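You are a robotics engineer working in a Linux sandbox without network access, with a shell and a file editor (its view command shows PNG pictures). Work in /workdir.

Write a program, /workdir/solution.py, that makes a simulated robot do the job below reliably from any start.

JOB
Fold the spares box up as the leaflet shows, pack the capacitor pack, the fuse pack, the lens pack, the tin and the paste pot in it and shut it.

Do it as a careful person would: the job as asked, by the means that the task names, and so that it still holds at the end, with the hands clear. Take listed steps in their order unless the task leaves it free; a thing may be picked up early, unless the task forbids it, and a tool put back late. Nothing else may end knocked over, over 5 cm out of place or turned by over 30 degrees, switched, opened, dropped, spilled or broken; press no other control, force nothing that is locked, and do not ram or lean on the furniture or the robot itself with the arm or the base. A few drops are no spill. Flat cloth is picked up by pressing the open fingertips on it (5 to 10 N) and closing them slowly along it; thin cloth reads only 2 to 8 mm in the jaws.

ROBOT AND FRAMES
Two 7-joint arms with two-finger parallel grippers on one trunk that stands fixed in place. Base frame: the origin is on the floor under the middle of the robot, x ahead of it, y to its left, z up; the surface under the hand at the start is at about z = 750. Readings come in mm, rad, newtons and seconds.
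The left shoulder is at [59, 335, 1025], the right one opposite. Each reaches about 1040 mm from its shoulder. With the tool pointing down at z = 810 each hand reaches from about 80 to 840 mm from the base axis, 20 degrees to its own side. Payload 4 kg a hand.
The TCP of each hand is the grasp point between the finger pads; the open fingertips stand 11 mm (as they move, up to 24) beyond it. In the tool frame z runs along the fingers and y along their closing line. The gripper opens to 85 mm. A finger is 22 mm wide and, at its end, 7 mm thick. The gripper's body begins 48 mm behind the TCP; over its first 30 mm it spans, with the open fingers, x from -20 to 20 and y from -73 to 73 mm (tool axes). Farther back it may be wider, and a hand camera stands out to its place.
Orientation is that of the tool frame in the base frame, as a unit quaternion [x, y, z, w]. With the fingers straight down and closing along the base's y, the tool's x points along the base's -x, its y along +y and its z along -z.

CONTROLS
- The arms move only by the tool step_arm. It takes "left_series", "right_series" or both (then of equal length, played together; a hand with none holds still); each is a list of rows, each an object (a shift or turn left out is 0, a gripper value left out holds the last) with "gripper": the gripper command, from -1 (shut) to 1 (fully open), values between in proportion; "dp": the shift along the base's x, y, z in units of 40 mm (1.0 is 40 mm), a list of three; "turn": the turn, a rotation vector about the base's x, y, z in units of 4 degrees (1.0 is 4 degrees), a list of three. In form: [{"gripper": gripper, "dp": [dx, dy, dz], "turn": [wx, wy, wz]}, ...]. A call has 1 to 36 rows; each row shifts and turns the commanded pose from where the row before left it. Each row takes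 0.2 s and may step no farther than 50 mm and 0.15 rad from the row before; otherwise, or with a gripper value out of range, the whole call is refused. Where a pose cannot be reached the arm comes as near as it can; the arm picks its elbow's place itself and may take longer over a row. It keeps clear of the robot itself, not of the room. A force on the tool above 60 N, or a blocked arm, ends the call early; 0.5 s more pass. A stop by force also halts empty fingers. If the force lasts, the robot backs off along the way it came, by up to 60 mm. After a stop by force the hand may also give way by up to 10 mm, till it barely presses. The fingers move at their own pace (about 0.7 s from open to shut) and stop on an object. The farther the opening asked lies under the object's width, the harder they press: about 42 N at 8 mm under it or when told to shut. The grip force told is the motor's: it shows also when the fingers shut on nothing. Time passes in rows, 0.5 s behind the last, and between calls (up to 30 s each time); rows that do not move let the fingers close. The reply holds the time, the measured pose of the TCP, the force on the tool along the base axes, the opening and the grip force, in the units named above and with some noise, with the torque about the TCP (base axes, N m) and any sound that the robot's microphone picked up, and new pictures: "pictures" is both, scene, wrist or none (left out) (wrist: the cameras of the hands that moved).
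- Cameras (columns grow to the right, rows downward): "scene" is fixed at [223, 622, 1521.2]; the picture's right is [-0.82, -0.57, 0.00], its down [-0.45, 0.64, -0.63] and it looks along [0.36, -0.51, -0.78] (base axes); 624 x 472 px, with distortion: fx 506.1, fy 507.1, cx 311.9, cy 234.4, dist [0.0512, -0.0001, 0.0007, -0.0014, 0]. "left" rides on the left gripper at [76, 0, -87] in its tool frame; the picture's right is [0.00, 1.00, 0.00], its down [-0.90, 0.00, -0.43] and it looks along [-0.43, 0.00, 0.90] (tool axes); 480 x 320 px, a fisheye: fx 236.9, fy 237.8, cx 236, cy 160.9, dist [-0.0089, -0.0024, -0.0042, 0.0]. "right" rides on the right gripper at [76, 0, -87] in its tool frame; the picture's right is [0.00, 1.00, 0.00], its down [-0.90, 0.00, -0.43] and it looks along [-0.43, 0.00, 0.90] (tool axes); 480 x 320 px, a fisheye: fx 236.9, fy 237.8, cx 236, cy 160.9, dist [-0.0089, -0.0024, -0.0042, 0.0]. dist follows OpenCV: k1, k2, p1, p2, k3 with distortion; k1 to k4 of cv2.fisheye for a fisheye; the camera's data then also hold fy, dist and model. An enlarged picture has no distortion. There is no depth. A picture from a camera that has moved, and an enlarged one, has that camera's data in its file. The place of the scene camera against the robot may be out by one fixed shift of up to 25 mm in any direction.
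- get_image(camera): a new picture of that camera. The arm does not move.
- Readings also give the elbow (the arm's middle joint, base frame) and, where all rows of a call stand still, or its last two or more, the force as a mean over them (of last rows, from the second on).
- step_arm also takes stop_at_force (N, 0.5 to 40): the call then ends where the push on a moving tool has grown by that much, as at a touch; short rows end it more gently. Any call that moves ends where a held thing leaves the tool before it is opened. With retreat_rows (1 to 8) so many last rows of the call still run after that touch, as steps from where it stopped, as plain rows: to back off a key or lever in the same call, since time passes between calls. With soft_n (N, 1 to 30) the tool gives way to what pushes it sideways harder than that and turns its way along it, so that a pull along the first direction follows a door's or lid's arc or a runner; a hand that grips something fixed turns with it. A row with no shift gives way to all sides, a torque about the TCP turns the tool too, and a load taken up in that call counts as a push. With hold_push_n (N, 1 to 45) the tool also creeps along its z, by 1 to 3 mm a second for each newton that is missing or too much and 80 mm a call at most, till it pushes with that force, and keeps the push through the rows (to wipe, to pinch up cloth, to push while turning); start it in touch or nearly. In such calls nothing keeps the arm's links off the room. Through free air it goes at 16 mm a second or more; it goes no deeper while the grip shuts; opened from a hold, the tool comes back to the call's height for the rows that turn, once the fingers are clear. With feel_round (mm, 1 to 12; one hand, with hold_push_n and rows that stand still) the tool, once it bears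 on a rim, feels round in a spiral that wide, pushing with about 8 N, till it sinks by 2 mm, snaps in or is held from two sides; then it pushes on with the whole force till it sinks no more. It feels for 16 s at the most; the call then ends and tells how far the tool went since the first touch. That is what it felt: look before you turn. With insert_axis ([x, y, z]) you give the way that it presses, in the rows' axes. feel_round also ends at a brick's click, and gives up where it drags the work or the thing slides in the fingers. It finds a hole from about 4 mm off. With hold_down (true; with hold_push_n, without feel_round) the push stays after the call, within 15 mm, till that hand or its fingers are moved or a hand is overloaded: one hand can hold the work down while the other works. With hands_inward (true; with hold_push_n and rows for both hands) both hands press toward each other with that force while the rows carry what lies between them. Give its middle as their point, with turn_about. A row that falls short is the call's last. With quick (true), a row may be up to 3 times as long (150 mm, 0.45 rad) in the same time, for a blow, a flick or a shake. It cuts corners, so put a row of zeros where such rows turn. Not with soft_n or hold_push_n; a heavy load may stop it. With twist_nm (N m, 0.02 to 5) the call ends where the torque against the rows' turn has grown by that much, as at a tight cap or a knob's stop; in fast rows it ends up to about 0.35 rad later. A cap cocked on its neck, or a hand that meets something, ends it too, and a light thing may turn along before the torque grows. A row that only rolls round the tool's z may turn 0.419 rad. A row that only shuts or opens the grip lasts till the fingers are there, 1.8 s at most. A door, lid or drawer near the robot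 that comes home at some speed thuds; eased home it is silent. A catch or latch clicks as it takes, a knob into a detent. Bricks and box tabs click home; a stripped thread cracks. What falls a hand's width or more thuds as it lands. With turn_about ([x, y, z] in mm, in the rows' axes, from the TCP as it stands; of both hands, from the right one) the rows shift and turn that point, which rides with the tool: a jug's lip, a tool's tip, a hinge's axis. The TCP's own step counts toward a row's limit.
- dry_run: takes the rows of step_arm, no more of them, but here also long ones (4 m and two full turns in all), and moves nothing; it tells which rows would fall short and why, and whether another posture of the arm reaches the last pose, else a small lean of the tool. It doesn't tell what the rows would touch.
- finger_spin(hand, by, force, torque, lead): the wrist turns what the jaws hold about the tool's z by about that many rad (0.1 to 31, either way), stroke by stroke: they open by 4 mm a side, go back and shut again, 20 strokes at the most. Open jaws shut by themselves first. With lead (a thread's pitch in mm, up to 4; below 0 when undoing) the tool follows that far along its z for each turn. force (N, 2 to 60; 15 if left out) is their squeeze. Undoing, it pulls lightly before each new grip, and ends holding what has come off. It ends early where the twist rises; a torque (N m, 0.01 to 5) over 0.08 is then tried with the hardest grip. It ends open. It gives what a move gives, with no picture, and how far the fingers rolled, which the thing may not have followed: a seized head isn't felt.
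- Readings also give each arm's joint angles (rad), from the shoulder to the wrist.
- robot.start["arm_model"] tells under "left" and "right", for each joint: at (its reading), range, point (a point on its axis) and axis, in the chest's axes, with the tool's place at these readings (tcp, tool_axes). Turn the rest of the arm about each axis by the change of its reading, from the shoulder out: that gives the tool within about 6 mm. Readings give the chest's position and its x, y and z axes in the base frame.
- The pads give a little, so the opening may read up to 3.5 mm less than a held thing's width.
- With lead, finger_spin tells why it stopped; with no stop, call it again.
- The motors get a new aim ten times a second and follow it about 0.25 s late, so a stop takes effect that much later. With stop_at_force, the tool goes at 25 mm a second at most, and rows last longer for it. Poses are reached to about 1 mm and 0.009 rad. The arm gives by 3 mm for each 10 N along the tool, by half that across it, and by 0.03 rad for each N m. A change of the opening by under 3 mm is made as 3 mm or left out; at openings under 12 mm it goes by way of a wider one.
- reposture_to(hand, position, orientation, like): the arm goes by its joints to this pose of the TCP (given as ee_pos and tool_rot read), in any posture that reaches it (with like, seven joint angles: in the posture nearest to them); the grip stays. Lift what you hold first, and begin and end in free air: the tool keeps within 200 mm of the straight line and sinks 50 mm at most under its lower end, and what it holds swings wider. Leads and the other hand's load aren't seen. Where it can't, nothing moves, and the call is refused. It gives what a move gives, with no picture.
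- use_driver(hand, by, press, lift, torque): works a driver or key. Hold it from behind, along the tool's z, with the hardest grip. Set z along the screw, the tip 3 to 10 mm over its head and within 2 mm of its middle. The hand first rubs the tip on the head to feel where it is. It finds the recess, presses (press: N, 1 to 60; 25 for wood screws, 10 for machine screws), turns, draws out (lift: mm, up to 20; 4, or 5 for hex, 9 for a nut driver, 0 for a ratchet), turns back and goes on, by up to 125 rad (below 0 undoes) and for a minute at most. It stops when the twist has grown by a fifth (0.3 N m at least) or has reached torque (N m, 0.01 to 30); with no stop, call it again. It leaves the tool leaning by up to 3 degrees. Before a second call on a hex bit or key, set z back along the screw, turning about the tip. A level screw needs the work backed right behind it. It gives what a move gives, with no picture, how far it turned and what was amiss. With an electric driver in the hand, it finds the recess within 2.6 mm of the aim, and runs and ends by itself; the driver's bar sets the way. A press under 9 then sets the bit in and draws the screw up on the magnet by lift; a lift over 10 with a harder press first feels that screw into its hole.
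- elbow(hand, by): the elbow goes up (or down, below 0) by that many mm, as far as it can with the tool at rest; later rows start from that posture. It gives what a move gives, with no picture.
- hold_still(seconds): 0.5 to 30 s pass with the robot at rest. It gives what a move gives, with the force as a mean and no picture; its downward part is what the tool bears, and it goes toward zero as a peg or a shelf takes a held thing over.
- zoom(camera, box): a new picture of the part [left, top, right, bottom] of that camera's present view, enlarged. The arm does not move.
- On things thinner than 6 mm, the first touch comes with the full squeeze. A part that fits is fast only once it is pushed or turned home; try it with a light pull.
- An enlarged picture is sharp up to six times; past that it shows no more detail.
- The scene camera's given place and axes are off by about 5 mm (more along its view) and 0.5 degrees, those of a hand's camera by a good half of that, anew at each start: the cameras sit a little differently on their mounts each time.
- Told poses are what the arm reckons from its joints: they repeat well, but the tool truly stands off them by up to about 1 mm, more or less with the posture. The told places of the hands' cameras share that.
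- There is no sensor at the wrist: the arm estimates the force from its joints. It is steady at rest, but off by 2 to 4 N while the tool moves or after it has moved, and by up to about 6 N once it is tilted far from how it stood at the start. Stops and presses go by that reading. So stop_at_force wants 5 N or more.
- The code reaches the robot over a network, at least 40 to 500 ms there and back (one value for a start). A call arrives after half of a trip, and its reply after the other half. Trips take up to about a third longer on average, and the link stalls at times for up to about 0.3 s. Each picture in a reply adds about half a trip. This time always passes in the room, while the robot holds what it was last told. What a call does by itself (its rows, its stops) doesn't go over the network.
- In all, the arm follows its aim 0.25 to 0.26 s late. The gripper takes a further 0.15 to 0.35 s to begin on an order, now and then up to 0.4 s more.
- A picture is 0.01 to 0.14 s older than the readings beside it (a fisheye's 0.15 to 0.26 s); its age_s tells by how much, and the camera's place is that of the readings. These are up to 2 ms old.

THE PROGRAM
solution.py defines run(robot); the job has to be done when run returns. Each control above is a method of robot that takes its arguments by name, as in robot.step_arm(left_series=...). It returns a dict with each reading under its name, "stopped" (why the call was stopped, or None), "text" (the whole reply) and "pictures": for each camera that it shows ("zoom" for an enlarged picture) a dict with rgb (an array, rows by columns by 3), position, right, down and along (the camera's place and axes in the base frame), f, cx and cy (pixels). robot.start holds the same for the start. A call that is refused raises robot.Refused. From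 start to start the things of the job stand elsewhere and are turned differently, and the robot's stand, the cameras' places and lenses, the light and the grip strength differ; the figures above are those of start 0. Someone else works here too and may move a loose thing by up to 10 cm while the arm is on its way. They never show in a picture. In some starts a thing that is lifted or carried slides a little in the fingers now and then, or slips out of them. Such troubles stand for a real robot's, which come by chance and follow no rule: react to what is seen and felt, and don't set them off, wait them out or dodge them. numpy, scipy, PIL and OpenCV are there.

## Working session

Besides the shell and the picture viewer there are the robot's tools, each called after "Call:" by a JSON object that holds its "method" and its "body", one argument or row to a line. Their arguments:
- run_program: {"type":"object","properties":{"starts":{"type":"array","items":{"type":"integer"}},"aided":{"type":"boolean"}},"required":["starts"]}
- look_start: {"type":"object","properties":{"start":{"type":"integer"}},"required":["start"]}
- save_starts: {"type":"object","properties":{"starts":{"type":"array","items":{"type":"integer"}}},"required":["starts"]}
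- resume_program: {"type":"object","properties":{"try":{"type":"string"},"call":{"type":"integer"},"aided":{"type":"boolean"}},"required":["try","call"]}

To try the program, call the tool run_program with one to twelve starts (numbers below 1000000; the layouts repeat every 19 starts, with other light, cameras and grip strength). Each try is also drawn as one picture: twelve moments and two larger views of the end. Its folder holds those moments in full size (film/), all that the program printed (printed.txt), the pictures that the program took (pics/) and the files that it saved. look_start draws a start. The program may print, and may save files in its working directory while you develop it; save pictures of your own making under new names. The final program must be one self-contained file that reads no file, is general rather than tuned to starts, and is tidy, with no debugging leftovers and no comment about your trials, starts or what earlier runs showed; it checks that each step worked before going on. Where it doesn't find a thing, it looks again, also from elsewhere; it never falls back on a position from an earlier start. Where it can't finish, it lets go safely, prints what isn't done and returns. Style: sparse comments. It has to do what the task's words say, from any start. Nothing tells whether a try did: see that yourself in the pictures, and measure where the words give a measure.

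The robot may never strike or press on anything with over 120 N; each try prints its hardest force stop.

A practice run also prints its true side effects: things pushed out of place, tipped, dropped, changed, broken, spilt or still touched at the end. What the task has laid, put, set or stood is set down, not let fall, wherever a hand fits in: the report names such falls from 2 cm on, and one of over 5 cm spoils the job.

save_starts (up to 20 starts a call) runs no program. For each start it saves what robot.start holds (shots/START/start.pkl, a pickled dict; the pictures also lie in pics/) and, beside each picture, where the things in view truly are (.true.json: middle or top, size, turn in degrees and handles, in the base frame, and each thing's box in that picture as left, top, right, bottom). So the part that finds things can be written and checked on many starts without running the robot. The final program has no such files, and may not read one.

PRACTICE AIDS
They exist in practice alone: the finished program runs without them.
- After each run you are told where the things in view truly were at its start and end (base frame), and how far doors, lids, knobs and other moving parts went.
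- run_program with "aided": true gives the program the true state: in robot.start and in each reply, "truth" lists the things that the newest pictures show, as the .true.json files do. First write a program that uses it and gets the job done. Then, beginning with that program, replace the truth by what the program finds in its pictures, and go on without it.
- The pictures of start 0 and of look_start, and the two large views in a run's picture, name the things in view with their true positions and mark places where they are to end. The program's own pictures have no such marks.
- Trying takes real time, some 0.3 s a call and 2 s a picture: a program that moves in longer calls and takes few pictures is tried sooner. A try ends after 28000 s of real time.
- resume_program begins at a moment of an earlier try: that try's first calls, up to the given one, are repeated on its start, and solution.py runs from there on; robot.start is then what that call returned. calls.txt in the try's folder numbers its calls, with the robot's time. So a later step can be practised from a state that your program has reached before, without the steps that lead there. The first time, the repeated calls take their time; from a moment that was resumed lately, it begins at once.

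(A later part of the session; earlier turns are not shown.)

```bash
cd /workdir && cat src/dev.py; cat tmp/lv.py tmp/lg.sh; ls runs/067_start514 runs/067_start515; ls shots | tr '\n' ' '
```

```text
# ======== DEV ========
import pickle, time as _time, traceback
np.set_printoptions(precision=1,suppress=True,linewidth=250)
TRUTH={}; FRESH=set(); DUMP=[]; STATE={}
LOG=open('log.txt','w'); OUT=open('out.txt','w')
def say(*a):
    t=' '.join(str(x) for x in a); OUT.write(t+'\n'); OUT.flush(); LOG.write('## '+t+'\n'); LOG.flush()
def _name(n):
    n=n.replace('spares box ','').replace('lid wing','wing').replace('lid flap','flap'); w=n.split(' ',1)
    return (w[1],-1 if w[0]=='left' else 1) if w[0] in('left','right') else n
def _sh(n): return ''.join(x[0] for x in n.split()) if isinstance(n,str) else ''.join(x[0] for x in n[0].split())+'-+'[n[1]>0]
def _note(r):
    if r.get('pictures'):
        for t in r.get('truth') or []: TRUTH[_name(t['name'])]=t; FRESH.add(_name(t['name']))
_take=Arms.take
def _take2(self,r):
    _take(self,r); _note(r); STATE['calls']=STATE.get('calls',0)+1
    extra=[l for l in r['text'].split('\n') if not re.match(r'(time|left_|right_|chest|stops so|(left|right) joints allow)',l) and 'changed by as much' not in l and not l.startswith('hardest press') and 'picture' not in l.lower() and l not in('taken','') and not l.endswith('can: row 1')]
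    if extra: say('  note c%d t%.0f:'%(STATE['calls'],self.reading['time']),extra)
    J=STATE.get('job'); F=J.frame if J else WORLD
    LOG.write('c%d t%.1f '%(STATE['calls'],self.reading['time'])+' | '.join('%s w%.1f F%s j%s'%(F.local(self.measured(h)[:3]),self.opening(h),self.force(h)@F.axes,np.round(np.degrees(self.reading[h+'_joint angles'])).astype(int)) for h in HANDS)+'\n'); LOG.flush()
    return r
Arms.take=_take2
def true_frame():
    a,b=[],[]
    for n in FRESH:
        if n=='spares box': a.append((0,0)); b.append(TRUTH[n]['centre'][:2])
        elif n in PANELS and PANELS[n][0]=='base': a.append(PANELS[n][1]); b.append(TRUTH[n]['pivot'][:2])
    if 'spares box' not in FRESH: return None
    t=TRUTH['spares box']; a,b=np.array(a,float),np.array(b,float); A,B=a-a.mean(0),b-b.mean(0); yaw=t['yaw']
    if t['tilt']>3:
        c=np.array(t['centre'][:2])-turn_z(yaw).apply([0,71.5*(1-cos(t['tilt']))+0,0])[:2]
        return Frame(*c,yaw)
    if len(a)>2: yaw+=np.clip(wrap(np.degrees(np.arctan2((A[:,0]*B[:,1]-A[:,1]*B[:,0]).sum(),(A*B).sum()))-yaw),-.5,.5)
    return Frame(*(b.mean(0)-turn_z(yaw).apply([*a.mean(0),0])[:2]),yaw)
def true_angles():
    d={n:TRUTH[n]['now'] for n in TRUTH if 'now' in TRUTH[n]}
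    if 'spares box' in TRUTH and TRUTH['spares box']['tilt']>3: d['base']=TRUTH['spares box']['tilt']
    return d
_fit=fit
def fit(*a,**k):
    r=_fit(*a,**k); STATE.setdefault('shares',[]).append(r[2]); return r
_alook=Arms.look
def _alook2(self,hand):
    p,poses=_alook(self,hand)
    STATE.setdefault('shots',[]).append((hand,STATE['calls'],{k:v for k,v in p.items() if k!='rgb'},poses)); return p,poses
Arms.look=_alook2
def _wrap_look(name):
    old=getattr(Bench,name)
    def new(self,*a,**k):
        FRESH.clear(); STATE['shares']=[]; STATE['shots']=[]; prior=(self.frame,dict(self.angles)); t0=_time.process_time(); doubts=list(self.doubts)
        try: return old(self,*a,**k)
        finally:
            T=true_frame(); ta=true_angles()
            err='err %s %.1f'%(T.local(self.frame.origin)[:2],wrap(self.frame.yaw-T.yaw)) if T else ''
            mv='mv %s %.1f'%(prior[0].local(self.frame.origin)[:2],wrap(self.frame.yaw-prior[0].yaw))
            an=' '.join('%s %.0f%s'%(_sh(n),self.angles.get(n,0),'/%.0f'%ta[n] if n in ta and (n in FRESH or n=='base') else '') for n in PANELS if abs(self.angles.get(n,0)-STATE.get('shown',{}).get(n,0))>4 or (n in FRESH and n in ta and abs(ta[n]-self.angles.get(n,0))>5))
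            STATE['shown']=dict(self.angles)
            say('   #%d c%d %s q%s %s %s %s (%.1fs)'%(len(DUMP),STATE.get('calls',0),''.join(s[0][0] for s in STATE['shots'])[:3],','.join('%.2f'%q for q in STATE['shares']),mv,err,an,_time.process_time()-t0))
            fr=lambda F:F and (*F.origin[:2],F.yaw)
            DUMP.append(dict(step=STATE.get('step'),shots=list(STATE['shots']),prior=(fr(prior[0]),prior[1]),post=(fr(self.frame),dict(self.angles)),true=(fr(T),ta),holder=self.holder,doubts=doubts,
                truth={n:TRUTH[n] for n in FRESH},cams={h:dict(vars(c)) for h,c in self.cameras.items()}))
            pickle.dump(DUMP,open('looks.pkl','wb'))
            if self.room and not STATE.get('room'): STATE['room']=1; pickle.dump(vars(self.room),open('room.pkl','wb'))
    setattr(Bench,name,new)
for _n in ('locate','find_box'): _wrap_look(_n)
_move=Arms.move
def _move2(self,ways,*a,**k):
    n=max(len(w) for w in ways.values()); prev=dict(self.goal); worst=(1e9,); reach=(1e9,)
    for i in range(n):
        nxt={h:(unwind(h,ways[h][min(i,len(ways[h])-1)]) if h in ways else prev[h]) for h in HANDS}
        far=max(np.abs(nxt[h]-prev[h])[:6].max() for h in HANDS)
        for t in np.linspace(0,1,int(far/25)+2)[1:] if far>8 or i==n-1 else ():
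            ps={h:prev[h]+t*(nxt[h]-prev[h]) for h in HANDS}
            worst=min(worst,(clearance(ps),i)); reach=min(reach,*[(ease(h,ps[h]),h,i) for h in ways])
        if far>8: prev=nxt
    if worst[0]<STATE.get('cl',3): say('  CLEAR %.0f at %d of %d'%(*worst,n),traceback.extract_stack()[-4].name,traceback.extract_stack()[-4].lineno)
    if reach[0]<STATE.get('cl',3): say('  EASE %.0f %s at %d of %d'%(*reach,n),traceback.extract_stack()[-4].name,traceback.extract_stack()[-4].lineno)
    return _move(self,ways,*a,**k)
Arms.move=_move2
_notice=Job.notice; ITEMS=[]; SPOTS={}; _spot=spot
def spot(v,n,tip=False,plain=False):
    r=_spot(v,n,tip,plain); tip=int(tip)+int(plain)
    if r[0]>SPOTS.get((n,tip),(-9,))[0]: SPOTS[n,tip]=r
    return r
def _notice2(self,views):
    SPOTS.clear(); _notice(self,views); out=[]; res=dict(SPOTS)
    for (n,tip),(q,f) in res.items():
        if tip and q<0.35: continue
        t=TRUTH.get(n) if n in FRESH else None
        if q>0.3 or t: out.append('%s %.2f %s'%(n[:3]+'~'*tip,q,('%.0f,%.0f'%tuple(f.origin[:2]-t['centre'][:2]) if t else 'at%.0f,%.0f'%tuple(self.frame.local(f.origin)[:2])) if q>0.3 else ''))
    say('   i%d c%d'%(len(ITEMS),STATE.get('calls',0)),' | '.join(out))
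    ITEMS.append(dict(shots=STATE['shots'][-len(views):],truth={n:TRUTH[n] for n in FRESH},cams={h:dict(vars(c)) for h,c in self.cameras.items()})); pickle.dump(ITEMS,open('items.pkl','wb')); FRESH.clear()
Job.notice=_notice2
_elbow=Arms.raise_elbow
def _elbow2(self,hand):
    d=lambda:np.linalg.norm(posture(hand,self.goal[hand])[1]-self.reading[hand+'_elbow']); a=d(); _elbow(self,hand)
    if a>55: LOG.write('## elbow %s %.0f->%.0f off %.1f\n'%(hand,a,d(),np.linalg.norm(tcp_of(self.goal[hand])-self.reading[hand+'_ee_pos'])))
    if a>55 and d()>45: say('  ELBOW c%d %s %.0f->%.0f'%(STATE.get('calls',0),hand,a,d()))
Arms.raise_elbow=_elbow2
_persist=Job.persist; SAVED={}
def _persist2(self,step):
    STATE['job']=self; index=STATE['index']=STATE.get('index',-1)+1
    if index<STATE.get('from',0): return
    if 'restore' in STATE:
        d=STATE.pop('restore'); self.arms.goal=d.pop('goal'); self.frame=Frame(*d.pop('frame')); self.places={n:Place(*f[:3],f[3] if len(f)>3 else THINGS[n][0]) for n,f in d.pop('places').items()}
        for h,c in d.pop('cams').items(): vars(self.cameras[h]).update(c)
        self.room=Room.__new__(Room); vars(self.room).update(d.pop('room')); STATE['calls']=d.pop('calls'); vars(self).update(d)
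        for H in (HOLD_FROM_BACK,HOLD_IN_MIDDLE,HOLD_FROM_FRONT,HOLD_WALL_TOP):
            if self.held_at is not None and np.allclose(H,self.held_at): self.held_at=H
    fr=lambda F:(*F.origin[:2],F.yaw)
    SAVED[index]=dict(goal=dict(self.arms.goal),frame=fr(self.frame),places={n:(*fr(f),f.size) for n,f in self.places.items()},cams={h:dict(vars(c)) for h,c in self.cameras.items()},calls=STATE.get('calls',0),angles=dict(self.angles),holder=self.holder,held_at=self.held_at,set_in=set(self.set_in))
    pickle.dump(SAVED,open('saved.pkl','wb'))
    nm=step.func.__name__+str(list(step.args)) if isinstance(step,partial) else step.__name__; STATE['step']=nm
    def logged():
        say('%s s%d c%d t%.0f at %s %.0f'%(nm,index,STATE.get('calls',0),self.arms.reading['time'],self.frame.origin[:2].round(),self.frame.yaw))
        try: step()
        except Trouble as e:
            say('  TROUBLE c%d:'%STATE.get('calls',0),str(e)[:100]); raise
    return _persist(self,logged)
Job.persist=_persist2
_recover=Job.recover
def _recover2(self):
    try: _recover(self)
    except Trouble as e:
        say('  TROUBLE in recover c%d:'%STATE.get('calls',0),str(e)[:100]); raise
Job.recover=_recover2
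import os,sys,pickle,glob; os.makedirs('/workdir/tmp/m',exist_ok=True); os.chdir('/workdir')
for _f in ('core','see','plan','things'): exec(open(f'src/{_f}.py').read())
np.set_printoptions(precision=1,suppress=True,linewidth=200)
def rundir(run,start): return glob.glob('runs/%03d_start%d'%(run,start))[0]
def views_of(d,L):
    C={}
    for h,v in L['cams'].items(): C[h]=Camera(h); vars(C[h]).update(v)
    return [View({**p,'rgb':cv2.imread(pic(d,h,p))[...,::-1]},poses,C[h]) for h,c,p,poses in L['shots']]
import json,functools
@functools.cache
def _index(d,h): return [(f[:-4]+'png',json.load(open(f))) for f in sorted(glob.glob(f'{d}/pics/*_{h}.json'))]
def pic(d,h,p): return min(_index(d,h),key=lambda e:np.abs(np.subtract(e[1]['position'],p['position'])).sum()+abs(e[1].get('age_s',0)-p.get('age_s',0))*10)[0]
def load(run,start,name='looks'):
    d=rundir(run,start); return d,pickle.load(open(f'{d}/{name}.pkl','rb'))
def overlay(v,frame,angles,reach=3,z=1.6):
    im=np.clip(v.rgb[...,::-1]*(0.6+0.4*v.clear[...,None]),0,255).astype(np.uint8); im=cv2.resize(im,None,fx=z,fy=z,interpolation=cv2.INTER_CUBIC)
    pl=placements(frame,angles); P=lambda q:(((q+.5)*z-.5)*16).astype(np.int32)
    for n,(p,_) in OUTLINES.items(): cv2.polylines(im,[P(v.project(carry(pl[n],p)))],True,(255,0,0),1,cv2.LINE_AA,4)
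    for n,e in v.edges(pl,reach)[0].items():
        for q in e[2]: cv2.circle(im,tuple(int(a) for a in P(q)),24,(0,255,0),-1,cv2.LINE_AA,4)
    return im
def grid(ims,cols=2):
    while len(ims)%cols: ims.append(ims[0]*0)
    cv2.imwrite('tmp/a.png',np.vstack([np.hstack(ims[i:i+cols]) for i in range(0,len(ims),cols)]))
if __name__=='__main__':
    ims=[]
    for a in sys.argv[1:]:
        run,start,i,*k=a.split(':'); d,D=load(int(run),int(start)); L=D[int(i)]
        for v in views_of(d,L)[:2]:
            if k and k[0]=='c': ims.append(cv2.resize(np.uint8(np.dstack([v.card*255]*3)),None,fx=1.6,fy=1.6))
            elif k and k[0]=='r': ims.append(cv2.resize(np.uint8(v.rgb[...,::-1].clip(0,255)),None,fx=1.6,fy=1.6,interpolation=cv2.INTER_CUBIC))
            else: f,an=L['true' if k and k[0]=='t' else 'post']; ims.append(overlay(v,Frame(*f),an))
    grid(ims)
#!/bin/bash
# lg.sh run start from to
grep -E '^c[0-9]+ ' /workdir/runs/$(printf %03d $1)_start$2/log.txt | awk -v a=$3 -v b=$4 '{n=substr($1,2)+0; if(n>=a&&n<=b) print}' | tr -s ' ' | sed 's/\[ /[/g' | if [ -n "$5" ]; then cat; else sed -E 's/ j\[[^]]*\]//g'; fi
runs/067_start514:
calls.txt
film
film.png
pics
printed.txt
solution.py

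runs/067_start515:
calls.txt
film
film.png
pics
printed.txt
solution.py
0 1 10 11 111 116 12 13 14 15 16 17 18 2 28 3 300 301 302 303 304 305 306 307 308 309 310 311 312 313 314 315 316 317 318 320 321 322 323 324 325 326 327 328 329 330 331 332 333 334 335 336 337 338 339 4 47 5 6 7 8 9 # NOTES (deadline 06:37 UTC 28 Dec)
```

```bash
cd /workdir; cat > tmp/expo.py <<'E'
import glob,cv2,numpy as np,re,os
rows=[]
for d in sorted(glob.glob('/workdir/runs/0[4-6]*_start*')):
    st=int(d.split('start')[1])
    out=[]
    for h in ('left','right'):
        fs=sorted(glob.glob(f'{d}/pics/*_{h}.png'))[:40]
        if len(fs)<4: break
        v=[np.percentile(cv2.imread(f)[...,1],90) for f in fs]
        out.append((np.median(v[:4]),min(v),max(v)))
    if len(out)==2: rows.append((st,os.path.basename(d),out))
seen=set()
L=[]
for st,d,o in rows:
    if st in seen: continue
    seen.add(st); L.append((o[0][0],st,'l',d,o[0])); L.append((o[1][0],st,'r',d,o[1]))
L.sort()
print(len(L))
for l in L[:14]+L[-8:]: print(l[1:4],np.round(l[4]))
print(np.percentile([l[0] for l in L],[0,5,10,25,50,75,90,100]))
E
python3 tmp/expo.py; ls runs/067_start514/pics | head -50; cat runs/067_start514/pics/000_left.json
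```

```text
178
(514, 'l', '067_start514') [28. 21. 34.]
(501, 'l', '056_start501') [130. 102. 144.]
(5, 'l', '042_start5') [134. 106. 150.]
(111, 'l', '051_start111') [140.  97. 145.]
(109, 'l', '049_start109') [142. 120. 158.]
(111, 'r', '051_start111') [146. 104. 159.]
(129, 'r', '055_start129') [148. 120. 167.]
(134, 'r', '062_start134') [148. 108. 165.]
(114, 'r', '051_start114') [152. 106. 180.]
(105, 'r', '049_start105') [152. 119. 177.]
(18, 'l', '048_start18') [154. 126. 175.]
(15, 'r', '048_start15') [154. 120. 170.]
(18, 'r', '048_start18') [156. 120. 164.]
(147, 'r', '062_start147') [156. 116. 174.]
(153, 'r', '065_start153') [216. 153. 230.]
(4, 'r', '046_start4') [216. 166. 231.]
(108, 'l', '049_start108') [218. 174. 228.]
(14, 'l', '048_start14') [220. 183. 236.]
(143, 'l', '062_start143') [220. 171. 238.]
(7, 'r', '046_start7') [222. 195. 235.]
(14, 'r', '048_start14') [223. 167. 247.]
(153, 'l', '065_start153') [229. 176. 253.]
[ 28.5   152.35  156.85  166.875 178.5   192.5   205.45  229.   ]
000_left.json
000_left.png
000_right.json
000_right.png
000_scene.json
000_scene.png
006_left.json
006_left.png
007_right.json
007_right.png
012_left.json
012_left.png
013_right.json
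013_right.png
019_left.json
019_left.png
020_right.json
020_right.png
025_left.json
025_left.png
026_right.json
026_right.png
030_left.json
030_left.png
031_right.json
031_right.png
035_left.json
035_left.png
036_right.json
036_right.png
041_left.json
041_left.png
042_right.json
042_right.png
047_left.json
047_left.png
048_right.json
048_right.png
053_left.json
053_left.png
054_right.json
054_right.png
065_left.json
065_left.png
066_right.json
066_right.png
070_left.json
070_left.png
071_right.json
071_right.png
{"position": [299.8, -7.1, 1118.2], "right": [-0.0018, 1.0, -0.0], "down": [0.9026, 0.0017, 0.4304], "along": [0.4304, 0.0008, -0.9026], "f": 236.9, "cx": 236.0, "cy": 160.9, "fy": 237.8, "dist": [-0.0089, -0.0024, -0.0042, 0.0], "model": "fisheye", "age_s": 0.169}
```

```bash
cd /workdir && python3 - <<'E'
import glob,cv2,numpy as np
for f in sorted(glob.glob('runs/067_start514/pics/*.png'))[:30]:
    im=cv2.imread(f); g=im[...,1].astype(np.float32)
    print(f.split('/')[-1],np.percentile(g,[5,50,90,99]),im.reshape(-1,3).mean(0).round(1),'noise',round(float(np.median(np.abs(g-cv2.GaussianBlur(g,(0,0),1.5)))*1.48),2))
ims=[]
for n in ('000_left','006_left','012_left','019_left'):
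    im=cv2.imread(f'runs/067_start514/pics/{n}.png').astype(np.float32); ims.append(cv2.resize(np.uint8(np.clip(im*6,0,255)),None,fx=1.6,fy=1.6,interpolation=cv2.INTER_CUBIC))
cv2.imwrite('tmp/a.png',np.vstack([np.hstack(ims[:2]),np.hstack(ims[2:])]))
E
```

```text
000_left.png [ 0. 16. 28. 32.] [11.2 14.  16.7] noise 1.02
000_right.png [ 17. 141. 190. 212.] [112.1 125.2 135.3] noise 1.25
000_scene.png [ 22. 114. 152. 175.] [ 84.  100.  109.3] noise 2.04
006_left.png [ 0. 16. 32. 36.] [12.  14.8 17.9] noise 0.99
007_right.png [ 10.  78. 183. 201.] [ 79.5  94.4 107.8] noise 1.58
012_left.png [ 0.  7. 25. 32.] [ 8.5 11.5 14.5] noise 0.97
013_right.png [ 11. 113. 166. 179.] [ 81.   95.3 107.5] noise 1.4
019_left.png [ 0. 14. 29. 34.] [11.1 13.8 16. ] noise 1.0
020_right.png [ 15. 140. 194. 213.] [101.5 119.2 133.3] noise 1.56
025_left.png [ 0. 13. 32. 37.] [11.9 14.5 16.7] noise 1.01
026_right.png [ 10. 130. 168. 194.] [ 86.7 102.4 115. ] noise 1.49
030_left.png [ 0.  4. 25. 30.] [ 8.  10.6 13.4] noise 0.95
031_right.png [ 12.  86. 172. 191.] [ 81.3  96.1 108.8] noise 1.39
035_left.png [ 0. 10. 29. 33.] [10.2 12.8 15.8] noise 0.96
036_right.png [  9.  59. 170. 189.] [68.3 82.9 95.9] noise 1.48
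041_left.png [ 0. 16. 32. 35.] [12.4 15.  17.8] noise 0.99
042_right.png [ 12. 115. 192. 208.] [ 88.2 103.3 116.8] noise 1.68
047_left.png [ 0.  8. 27. 35.] [ 9.4 12.4 15.5] noise 0.99
048_right.png [ 14. 131. 191. 204.] [ 96.2 111.4 124.4] noise 1.44
053_left.png [ 0. 17. 31. 37.] [12.5 15.5 18.1] noise 1.02
054_right.png [ 14. 133. 190. 205.] [101.2 117.5 130.6] noise 1.56
065_left.png [ 0. 14. 29. 34.] [10.9 13.4 15.6] noise 1.0
066_right.png [ 10.  76. 182. 199.] [ 78.9  93.7 107. ] noise 1.58
070_left.png [ 0.  7. 26. 33.] [ 8.7 11.7 14.8] noise 0.97
071_right.png [ 11. 110. 162. 175.] [ 78.9  92.8 104.7] noise 1.39
076_left.png [ 0. 16. 33. 37.] [12.6 15.5 18.7] noise 1.0
077_right.png [ 13. 130. 179. 198.] [ 93.8 110.3 123.4] noise 1.53
082_left.png [ 0. 11. 31. 35.] [11.  13.9 17.1] noise 0.98
083_right.png [ 10. 126. 162. 189.] [ 83.7  98.9 111.1] noise 1.48
087_left.png [ 0.  4. 25. 30.] [ 8.  10.7 13.5] noise 0.95
```

View /workdir/tmp/a.png

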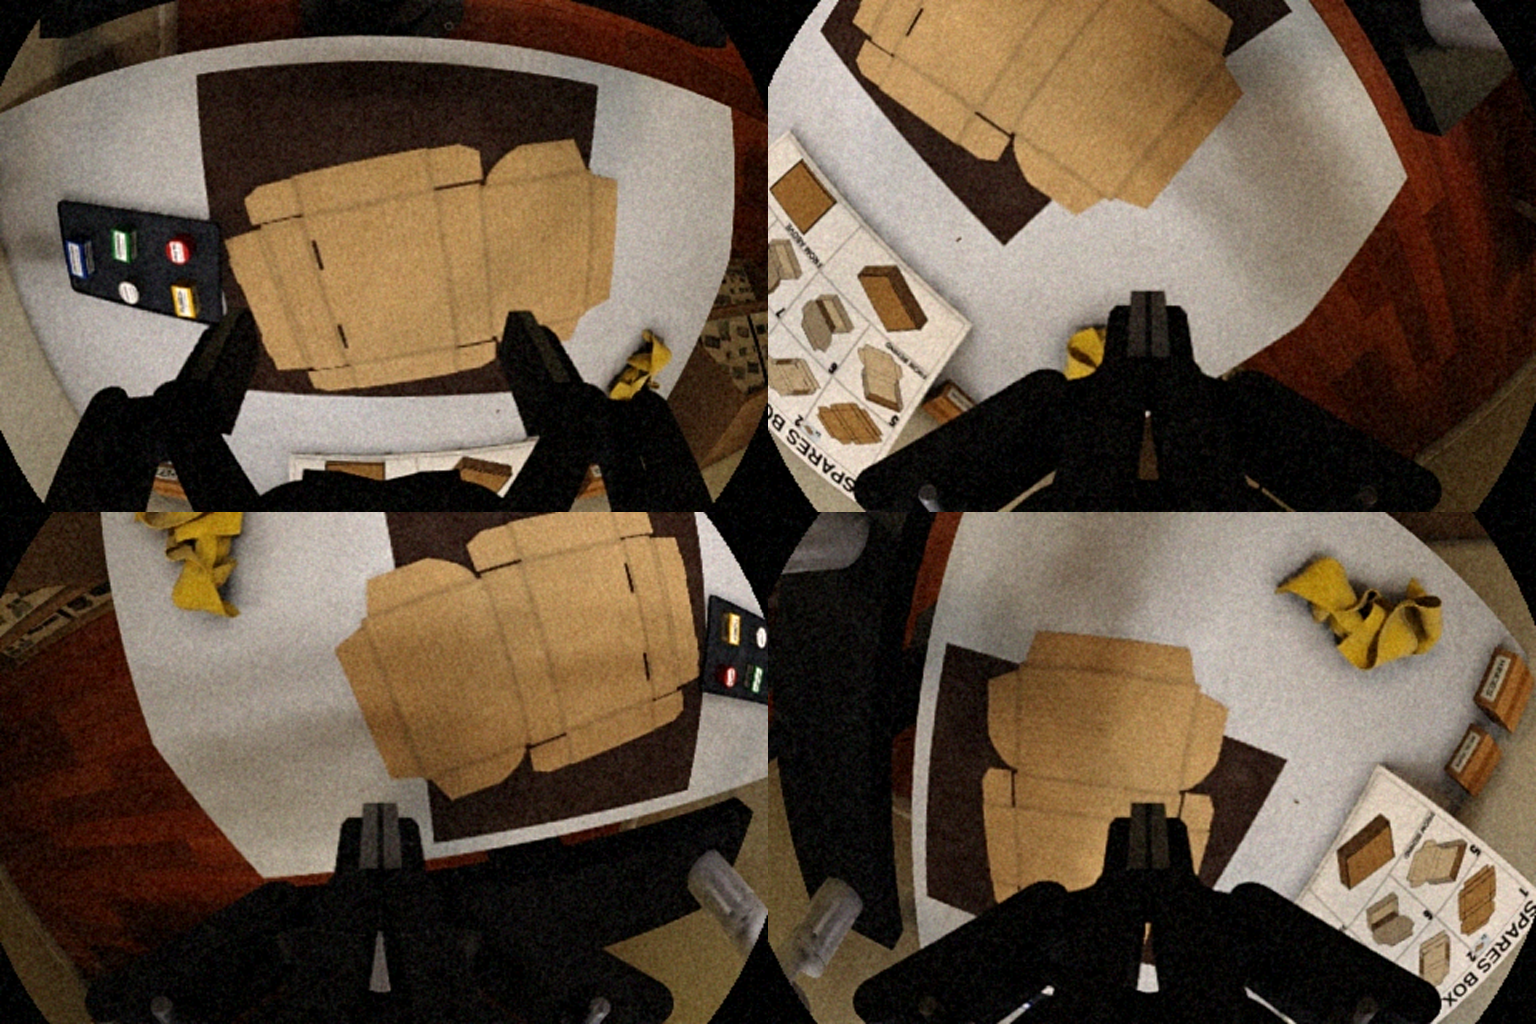

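Call:
{"method": "save_starts", "body": {
  "starts": [700,701,702,703,704,705,706,707,708,709,710,711,712,713,714,715,716,717,718,719]
}}

```text
shots/700: start.pkl, pics/000_scene.true.json, pics/000_right.true.json, pics/000_left.true.json
shots/701: start.pkl, pics/000_scene.true.json, pics/000_right.true.json, pics/000_left.true.json
shots/702: start.pkl, pics/000_scene.true.json, pics/000_right.true.json, pics/000_left.true.json
shots/703: start.pkl, pics/000_scene.true.json, pics/000_right.true.json, pics/000_left.true.json
shots/704: start.pkl, pics/000_scene.true.json, pics/000_right.true.json, pics/000_left.true.json
shots/705: start.pkl, pics/000_scene.true.json, pics/000_right.true.json, pics/000_left.true.json
shots/706: start.pkl, pics/000_scene.true.json, pics/000_right.true.json, pics/000_left.true.json
shots/707: start.pkl, pics/000_scene.true.json, pics/000_right.true.json, pics/000_left.true.json
shots/708: start.pkl, pics/000_scene.true.json, pics/000_right.true.json, pics/000_left.true.json
shots/709: start.pkl, pics/000_scene.true.json, pics/000_right.true.json, pics/000_left.true.json
shots/710: start.pkl, pics/000_scene.true.json, pics/000_right.true.json, pics/000_left.true.json
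shots/711: start.pkl, pics/000_scene.true.json, pics/000_right.true.json, pics/000_left.true.json
shots/712: start.pkl, pics/000_scene.true.json, pics/000_right.true.json, pics/000_left.true.json
shots/713: start.pkl, pics/000_scene.true.json, pics/000_right.true.json, pics/000_left.true.json
shots/714: start.pkl, pics/000_scene.true.json, pics/000_right.true.json, pics/000_left.true.json
shots/715: start.pkl, pics/000_scene.true.json, pics/000_right.true.json, pics/000_left.true.json
shots/716: start.pkl, pics/000_scene.true.json, pics/000_right.true.json, pics/000_left.true.json
shots/717: start.pkl, pics/000_scene.true.json, pics/000_right.true.json, pics/000_left.true.json
shots/718: start.pkl, pics/000_scene.true.json, pics/000_right.true.json, pics/000_left.true.json
shots/719: start.pkl, pics/000_scene.true.json, pics/000_right.true.json, pics/000_left.true.json
```

Call:
{"method": "save_starts", "body": {
  "starts": [720,721,722,723,724,725,726,727,728,729,730,731,732,733,734,735,736,737,738,739]
}}

```text
shots/720: start.pkl, pics/000_scene.true.json, pics/000_right.true.json, pics/000_left.true.json
shots/721: start.pkl, pics/000_scene.true.json, pics/000_right.true.json, pics/000_left.true.json
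shots/722: start.pkl, pics/000_scene.true.json, pics/000_right.true.json, pics/000_left.true.json
shots/723: start.pkl, pics/000_scene.true.json, pics/000_right.true.json, pics/000_left.true.json
shots/724: start.pkl, pics/000_scene.true.json, pics/000_right.true.json, pics/000_left.true.json
shots/725: start.pkl, pics/000_scene.true.json, pics/000_right.true.json, pics/000_left.true.json
shots/726: start.pkl, pics/000_scene.true.json, pics/000_right.true.json, pics/000_left.true.json
shots/727: start.pkl, pics/000_scene.true.json, pics/000_right.true.json, pics/000_left.true.json
shots/728: start.pkl, pics/000_scene.true.json, pics/000_right.true.json, pics/000_left.true.json
shots/729: start.pkl, pics/000_scene.true.json, pics/000_right.true.json, pics/000_left.true.json
shots/730: start.pkl, pics/000_scene.true.json, pics/000_right.true.json, pics/000_left.true.json
shots/731: start.pkl, pics/000_scene.true.json, pics/000_right.true.json, pics/000_left.true.json
shots/732: start.pkl, pics/000_scene.true.json, pics/000_right.true.json, pics/000_left.true.json
shots/733: start.pkl, pics/000_scene.true.json, pics/000_right.true.json, pics/000_left.true.json
shots/734: start.pkl, pics/000_scene.true.json, pics/000_right.true.json, pics/000_left.true.json
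shots/735: start.pkl, pics/000_scene.true.json, pics/000_right.true.json, pics/000_left.true.json
shots/736: start.pkl, pics/000_scene.true.json, pics/000_right.true.json, pics/000_left.true.json
shots/737: start.pkl, pics/000_scene.true.json, pics/000_right.true.json, pics/000_left.true.json
shots/738: start.pkl, pics/000_scene.true.json, pics/000_right.true.json, pics/000_left.true.json
shots/739: start.pkl, pics/000_scene.true.json, pics/000_right.true.json, pics/000_left.true.json
```

Call:
{"method": "save_starts", "body": {
  "starts": [740,741,742,743,744,745,746,747,748,749,750,751,752,753,754,755,756,757,758,759]
}}

```text
shots/740: start.pkl, pics/000_scene.true.json, pics/000_right.true.json, pics/000_left.true.json
shots/741: start.pkl, pics/000_scene.true.json, pics/000_right.true.json, pics/000_left.true.json
shots/742: start.pkl, pics/000_scene.true.json, pics/000_right.true.json, pics/000_left.true.json
shots/743: start.pkl, pics/000_scene.true.json, pics/000_right.true.json, pics/000_left.true.json
shots/744: start.pkl, pics/000_scene.true.json, pics/000_right.true.json, pics/000_left.true.json
shots/745: start.pkl, pics/000_scene.true.json, pics/000_right.true.json, pics/000_left.true.json
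shots/746: start.pkl, pics/000_scene.true.json, pics/000_right.true.json, pics/000_left.true.json
shots/747: start.pkl, pics/000_scene.true.json, pics/000_right.true.json, pics/000_left.true.json
shots/748: start.pkl, pics/000_scene.true.json, pics/000_right.true.json, pics/000_left.true.json
shots/749: start.pkl, pics/000_scene.true.json, pics/000_right.true.json, pics/000_left.true.json
shots/750: start.pkl, pics/000_scene.true.json, pics/000_right.true.json, pics/000_left.true.json
shots/751: start.pkl, pics/000_scene.true.json, pics/000_right.true.json, pics/000_left.true.json
shots/752: start.pkl, pics/000_scene.true.json, pics/000_right.true.json, pics/000_left.true.json
shots/753: start.pkl, pics/000_scene.true.json, pics/000_right.true.json, pics/000_left.true.json
shots/754: start.pkl, pics/000_scene.true.json, pics/000_right.true.json, pics/000_left.true.json
shots/755: start.pkl, pics/000_scene.true.json, pics/000_right.true.json, pics/000_left.true.json
shots/756: start.pkl, pics/000_scene.true.json, pics/000_right.true.json, pics/000_left.true.json
shots/757: start.pkl, pics/000_scene.true.json, pics/000_right.true.json, pics/000_left.true.json
shots/758: start.pkl, pics/000_scene.true.json, pics/000_right.true.json, pics/000_left.true.json
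shots/759: start.pkl, pics/000_scene.true.json, pics/000_right.true.json, pics/000_left.true.json
```

Call:
{"method": "save_starts", "body": {
  "starts": [760,761,762,763,764,765,766,767,768,769,770,771,772,773,774,775,776,777,778,779]
}}

```text
shots/760: start.pkl, pics/000_scene.true.json, pics/000_right.true.json, pics/000_left.true.json
shots/761: start.pkl, pics/000_scene.true.json, pics/000_right.true.json, pics/000_left.true.json
shots/762: start.pkl, pics/000_scene.true.json, pics/000_right.true.json, pics/000_left.true.json
shots/763: start.pkl, pics/000_scene.true.json, pics/000_right.true.json, pics/000_left.true.json
shots/764: start.pkl, pics/000_scene.true.json, pics/000_right.true.json, pics/000_left.true.json
shots/765: start.pkl, pics/000_scene.true.json, pics/000_right.true.json, pics/000_left.true.json
shots/766: start.pkl, pics/000_scene.true.json, pics/000_right.true.json, pics/000_left.true.json
shots/767: start.pkl, pics/000_scene.true.json, pics/000_right.true.json, pics/000_left.true.json
shots/768: start.pkl, pics/000_scene.true.json, pics/000_right.true.json, pics/000_left.true.json
shots/769: start.pkl, pics/000_scene.true.json, pics/000_right.true.json, pics/000_left.true.json
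shots/770: start.pkl, pics/000_scene.true.json, pics/000_right.true.json, pics/000_left.true.json
shots/771: start.pkl, pics/000_scene.true.json, pics/000_right.true.json, pics/000_left.true.json
shots/772: start.pkl, pics/000_scene.true.json, pics/000_right.true.json, pics/000_left.true.json
shots/773: start.pkl, pics/000_scene.true.json, pics/000_right.true.json, pics/000_left.true.json
shots/774: start.pkl, pics/000_scene.true.json, pics/000_right.true.json, pics/000_left.true.json
shots/775: start.pkl, pics/000_scene.true.json, pics/000_right.true.json, pics/000_left.true.json
shots/776: start.pkl, pics/000_scene.true.json, pics/000_right.true.json, pics/000_left.true.json
shots/777: start.pkl, pics/000_scene.true.json, pics/000_right.true.json, pics/000_left.true.json
shots/778: start.pkl, pics/000_scene.true.json, pics/000_right.true.json, pics/000_left.true.json
shots/779: start.pkl, pics/000_scene.true.json, pics/000_right.true.json, pics/000_left.true.json
```

Call:
{"method": "save_starts", "body": {
  "starts": [780,781,782,783,784,785,786,787,788,789,790,791,792,793,794,795,796,797,798,799]
}}

```text
shots/780: start.pkl, pics/000_scene.true.json, pics/000_right.true.json, pics/000_left.true.json
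shots/781: start.pkl, pics/000_scene.true.json, pics/000_right.true.json, pics/000_left.true.json
shots/782: start.pkl, pics/000_scene.true.json, pics/000_right.true.json, pics/000_left.true.json
shots/783: start.pkl, pics/000_scene.true.json, pics/000_right.true.json, pics/000_left.true.json
shots/784: start.pkl, pics/000_scene.true.json, pics/000_right.true.json, pics/000_left.true.json
shots/785: start.pkl, pics/000_scene.true.json, pics/000_right.true.json, pics/000_left.true.json
shots/786: start.pkl, pics/000_scene.true.json, pics/000_right.true.json, pics/000_left.true.json
shots/787: start.pkl, pics/000_scene.true.json, pics/000_right.true.json, pics/000_left.true.json
shots/788: start.pkl, pics/000_scene.true.json, pics/000_right.true.json, pics/000_left.true.json
shots/789: start.pkl, pics/000_scene.true.json, pics/000_right.true.json, pics/000_left.true.json
shots/790: start.pkl, pics/000_scene.true.json, pics/000_right.true.json, pics/000_left.true.json
shots/791: start.pkl, pics/000_scene.true.json, pics/000_right.true.json, pics/000_left.true.json
shots/792: start.pkl, pics/000_scene.true.json, pics/000_right.true.json, pics/000_left.true.json
shots/793: start.pkl, pics/000_scene.true.json, pics/000_right.true.json, pics/000_left.true.json
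shots/794: start.pkl, pics/000_scene.true.json, pics/000_right.true.json, pics/000_left.true.json
shots/795: start.pkl, pics/000_scene.true.json, pics/000_right.true.json, pics/000_left.true.json
shots/796: start.pkl, pics/000_scene.true.json, pics/000_right.true.json, pics/000_left.true.json
shots/797: start.pkl, pics/000_scene.true.json, pics/000_right.true.json, pics/000_left.true.json
shots/798: start.pkl, pics/000_scene.true.json, pics/000_right.true.json, pics/000_left.true.json
shots/799: start.pkl, pics/000_scene.true.json, pics/000_right.true.json, pics/000_left.true.json
```

```bash
cd /workdir && cat > tmp/expo2.py <<'E'
import glob,cv2,numpy as np,re,os
L=[]
for d in sorted(glob.glob('/workdir/shots/*')):
    st=int(os.path.basename(d))
    for h in ('left','right','scene'):
        im=cv2.imread(f'{d}/pics/000_{h}.png')
        if im is None: continue
        g=im[...,1].astype(np.float32); p=np.percentile(g,90)
        bright=cv2.GaussianBlur(g,(0,0),3)>0.6*p
        noise=np.median(np.abs(g-cv2.GaussianBlur(g,(0,0),1.5))[bright])*1.48/p
        b=cv2.GaussianBlur(g,(0,0),0.7); sharp=np.percentile(np.hypot(*np.gradient(b)),99.5)/p
        m=im[(g>0.85*p)&(g<1.1*p)].mean(0)
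        L.append((st,h,p,(im.max(2)>=254).mean(),noise*100,sharp,m[2]/m[1],m[0]/m[1]))
for grp in (('left','right'),('scene',)):
    M=[l for l in L if l[1] in grp]; print(grp,len(M))
    for k,n in enumerate(('p90','clip','noise%','sharp','r/g','b/g'),2):
        M.sort(key=lambda l:l[k]); f=lambda l:'%d%s:%.3g'%(l[0],l[1][0],l[k])
        print(' ',n,' '.join(map(f,M[:5])),'| med %.3g |'%M[len(M)//2][k],' '.join(map(f,M[-5:])))
E
python3 tmp/expo2.py
```

```text
('left', 'right') 324
  p90 327l:123 313r:130 743r:131 729r:136 316r:137 | med 175 | 750l:234 752l:234 752r:235 763l:244 721l:254
  clip 327l:0 313r:0 743r:0 729r:0 316r:0 | med 6.51e-06 | 763r:0.0993 763l:0.101 750l:0.146 721l:0.182 761l:0.197
  noise% 4r:0.403 725r:0.417 772r:0.429 721r:0.435 766r:0.451 | med 0.845 | 326l:1.63 751r:1.65 744l:1.66 320l:1.72 709l:1.97
  sharp 779l:0.205 704r:0.206 701r:0.214 733l:0.215 300l:0.216 | med 0.28 | 709l:0.329 739l:0.33 322l:0.332 737r:0.336 775l:0.341
  r/g 712l:0.981 712r:0.988 5l:1 336r:1.01 719l:1.01 | med 1.08 | 717r:1.16 717l:1.17 12l:1.17 320l:1.18 761l:1.43
  b/g 761l:0.751 767l:0.84 15l:0.841 338l:0.849 320l:0.85 | med 0.915 | 707r:1 749r:1 5r:1.01 704r:1.01 5l:1.04
('scene',) 162
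  p90 338s:130 12s:131 753s:132 792s:133 313s:134 | med 171 | 730s:215 755s:216 752s:220 704s:224 735s:254
  clip 338s:0 12s:0 753s:0 792s:0 313s:0 | med 1.36e-05 | 752s:0.0163 730s:0.0205 733s:0.0305 16s:0.0375 735s:0.337
  noise% 711s:0.519 755s:0.552 300s:0.607 328s:0.608 337s:0.613 | med 1.06 | 709s:1.86 748s:1.87 771s:1.88 13s:1.95 741s:2.02
  sharp 47s:0.211 320s:0.219 732s:0.22 11s:0.224 714s:0.229 | med 0.268 | 310s:0.312 754s:0.313 798s:0.315 773s:0.318 336s:0.32
  r/g 332s:0.948 788s:0.994 790s:1.01 749s:1.01 791s:1.01 | med 1.08 | 111s:1.16 750s:1.16 316s:1.18 28s:1.2 313s:1.2
  b/g 313s:0.803 47s:0.805 28s:0.818 771s:0.819 792s:0.83 | med 0.916 | 790s:0.984 794s:0.988 704s:0.997 5s:0.999 749s:1.02
```

```bash
cd /workdir; python3 - <<'E'
import cv2,numpy as np
ims=[]
for s,h in ((721,'left'),(721,'right'),(761,'left'),(761,'right'),(750,'left'),(763,'left'),(763,'right'),(752,'left'),(709,'left')):
    im=cv2.imread(f'shots/{s}/pics/000_{h}.png'); cv2.putText(im,f'{s}{h}',(5,20),0,0.7,(0,255,0),2); ims.append(im)
cv2.imwrite('tmp/a.png',np.vstack([np.hstack(ims[i:i+3]) for i in (0,3,6)]))
E
```

```text
(no output)
```

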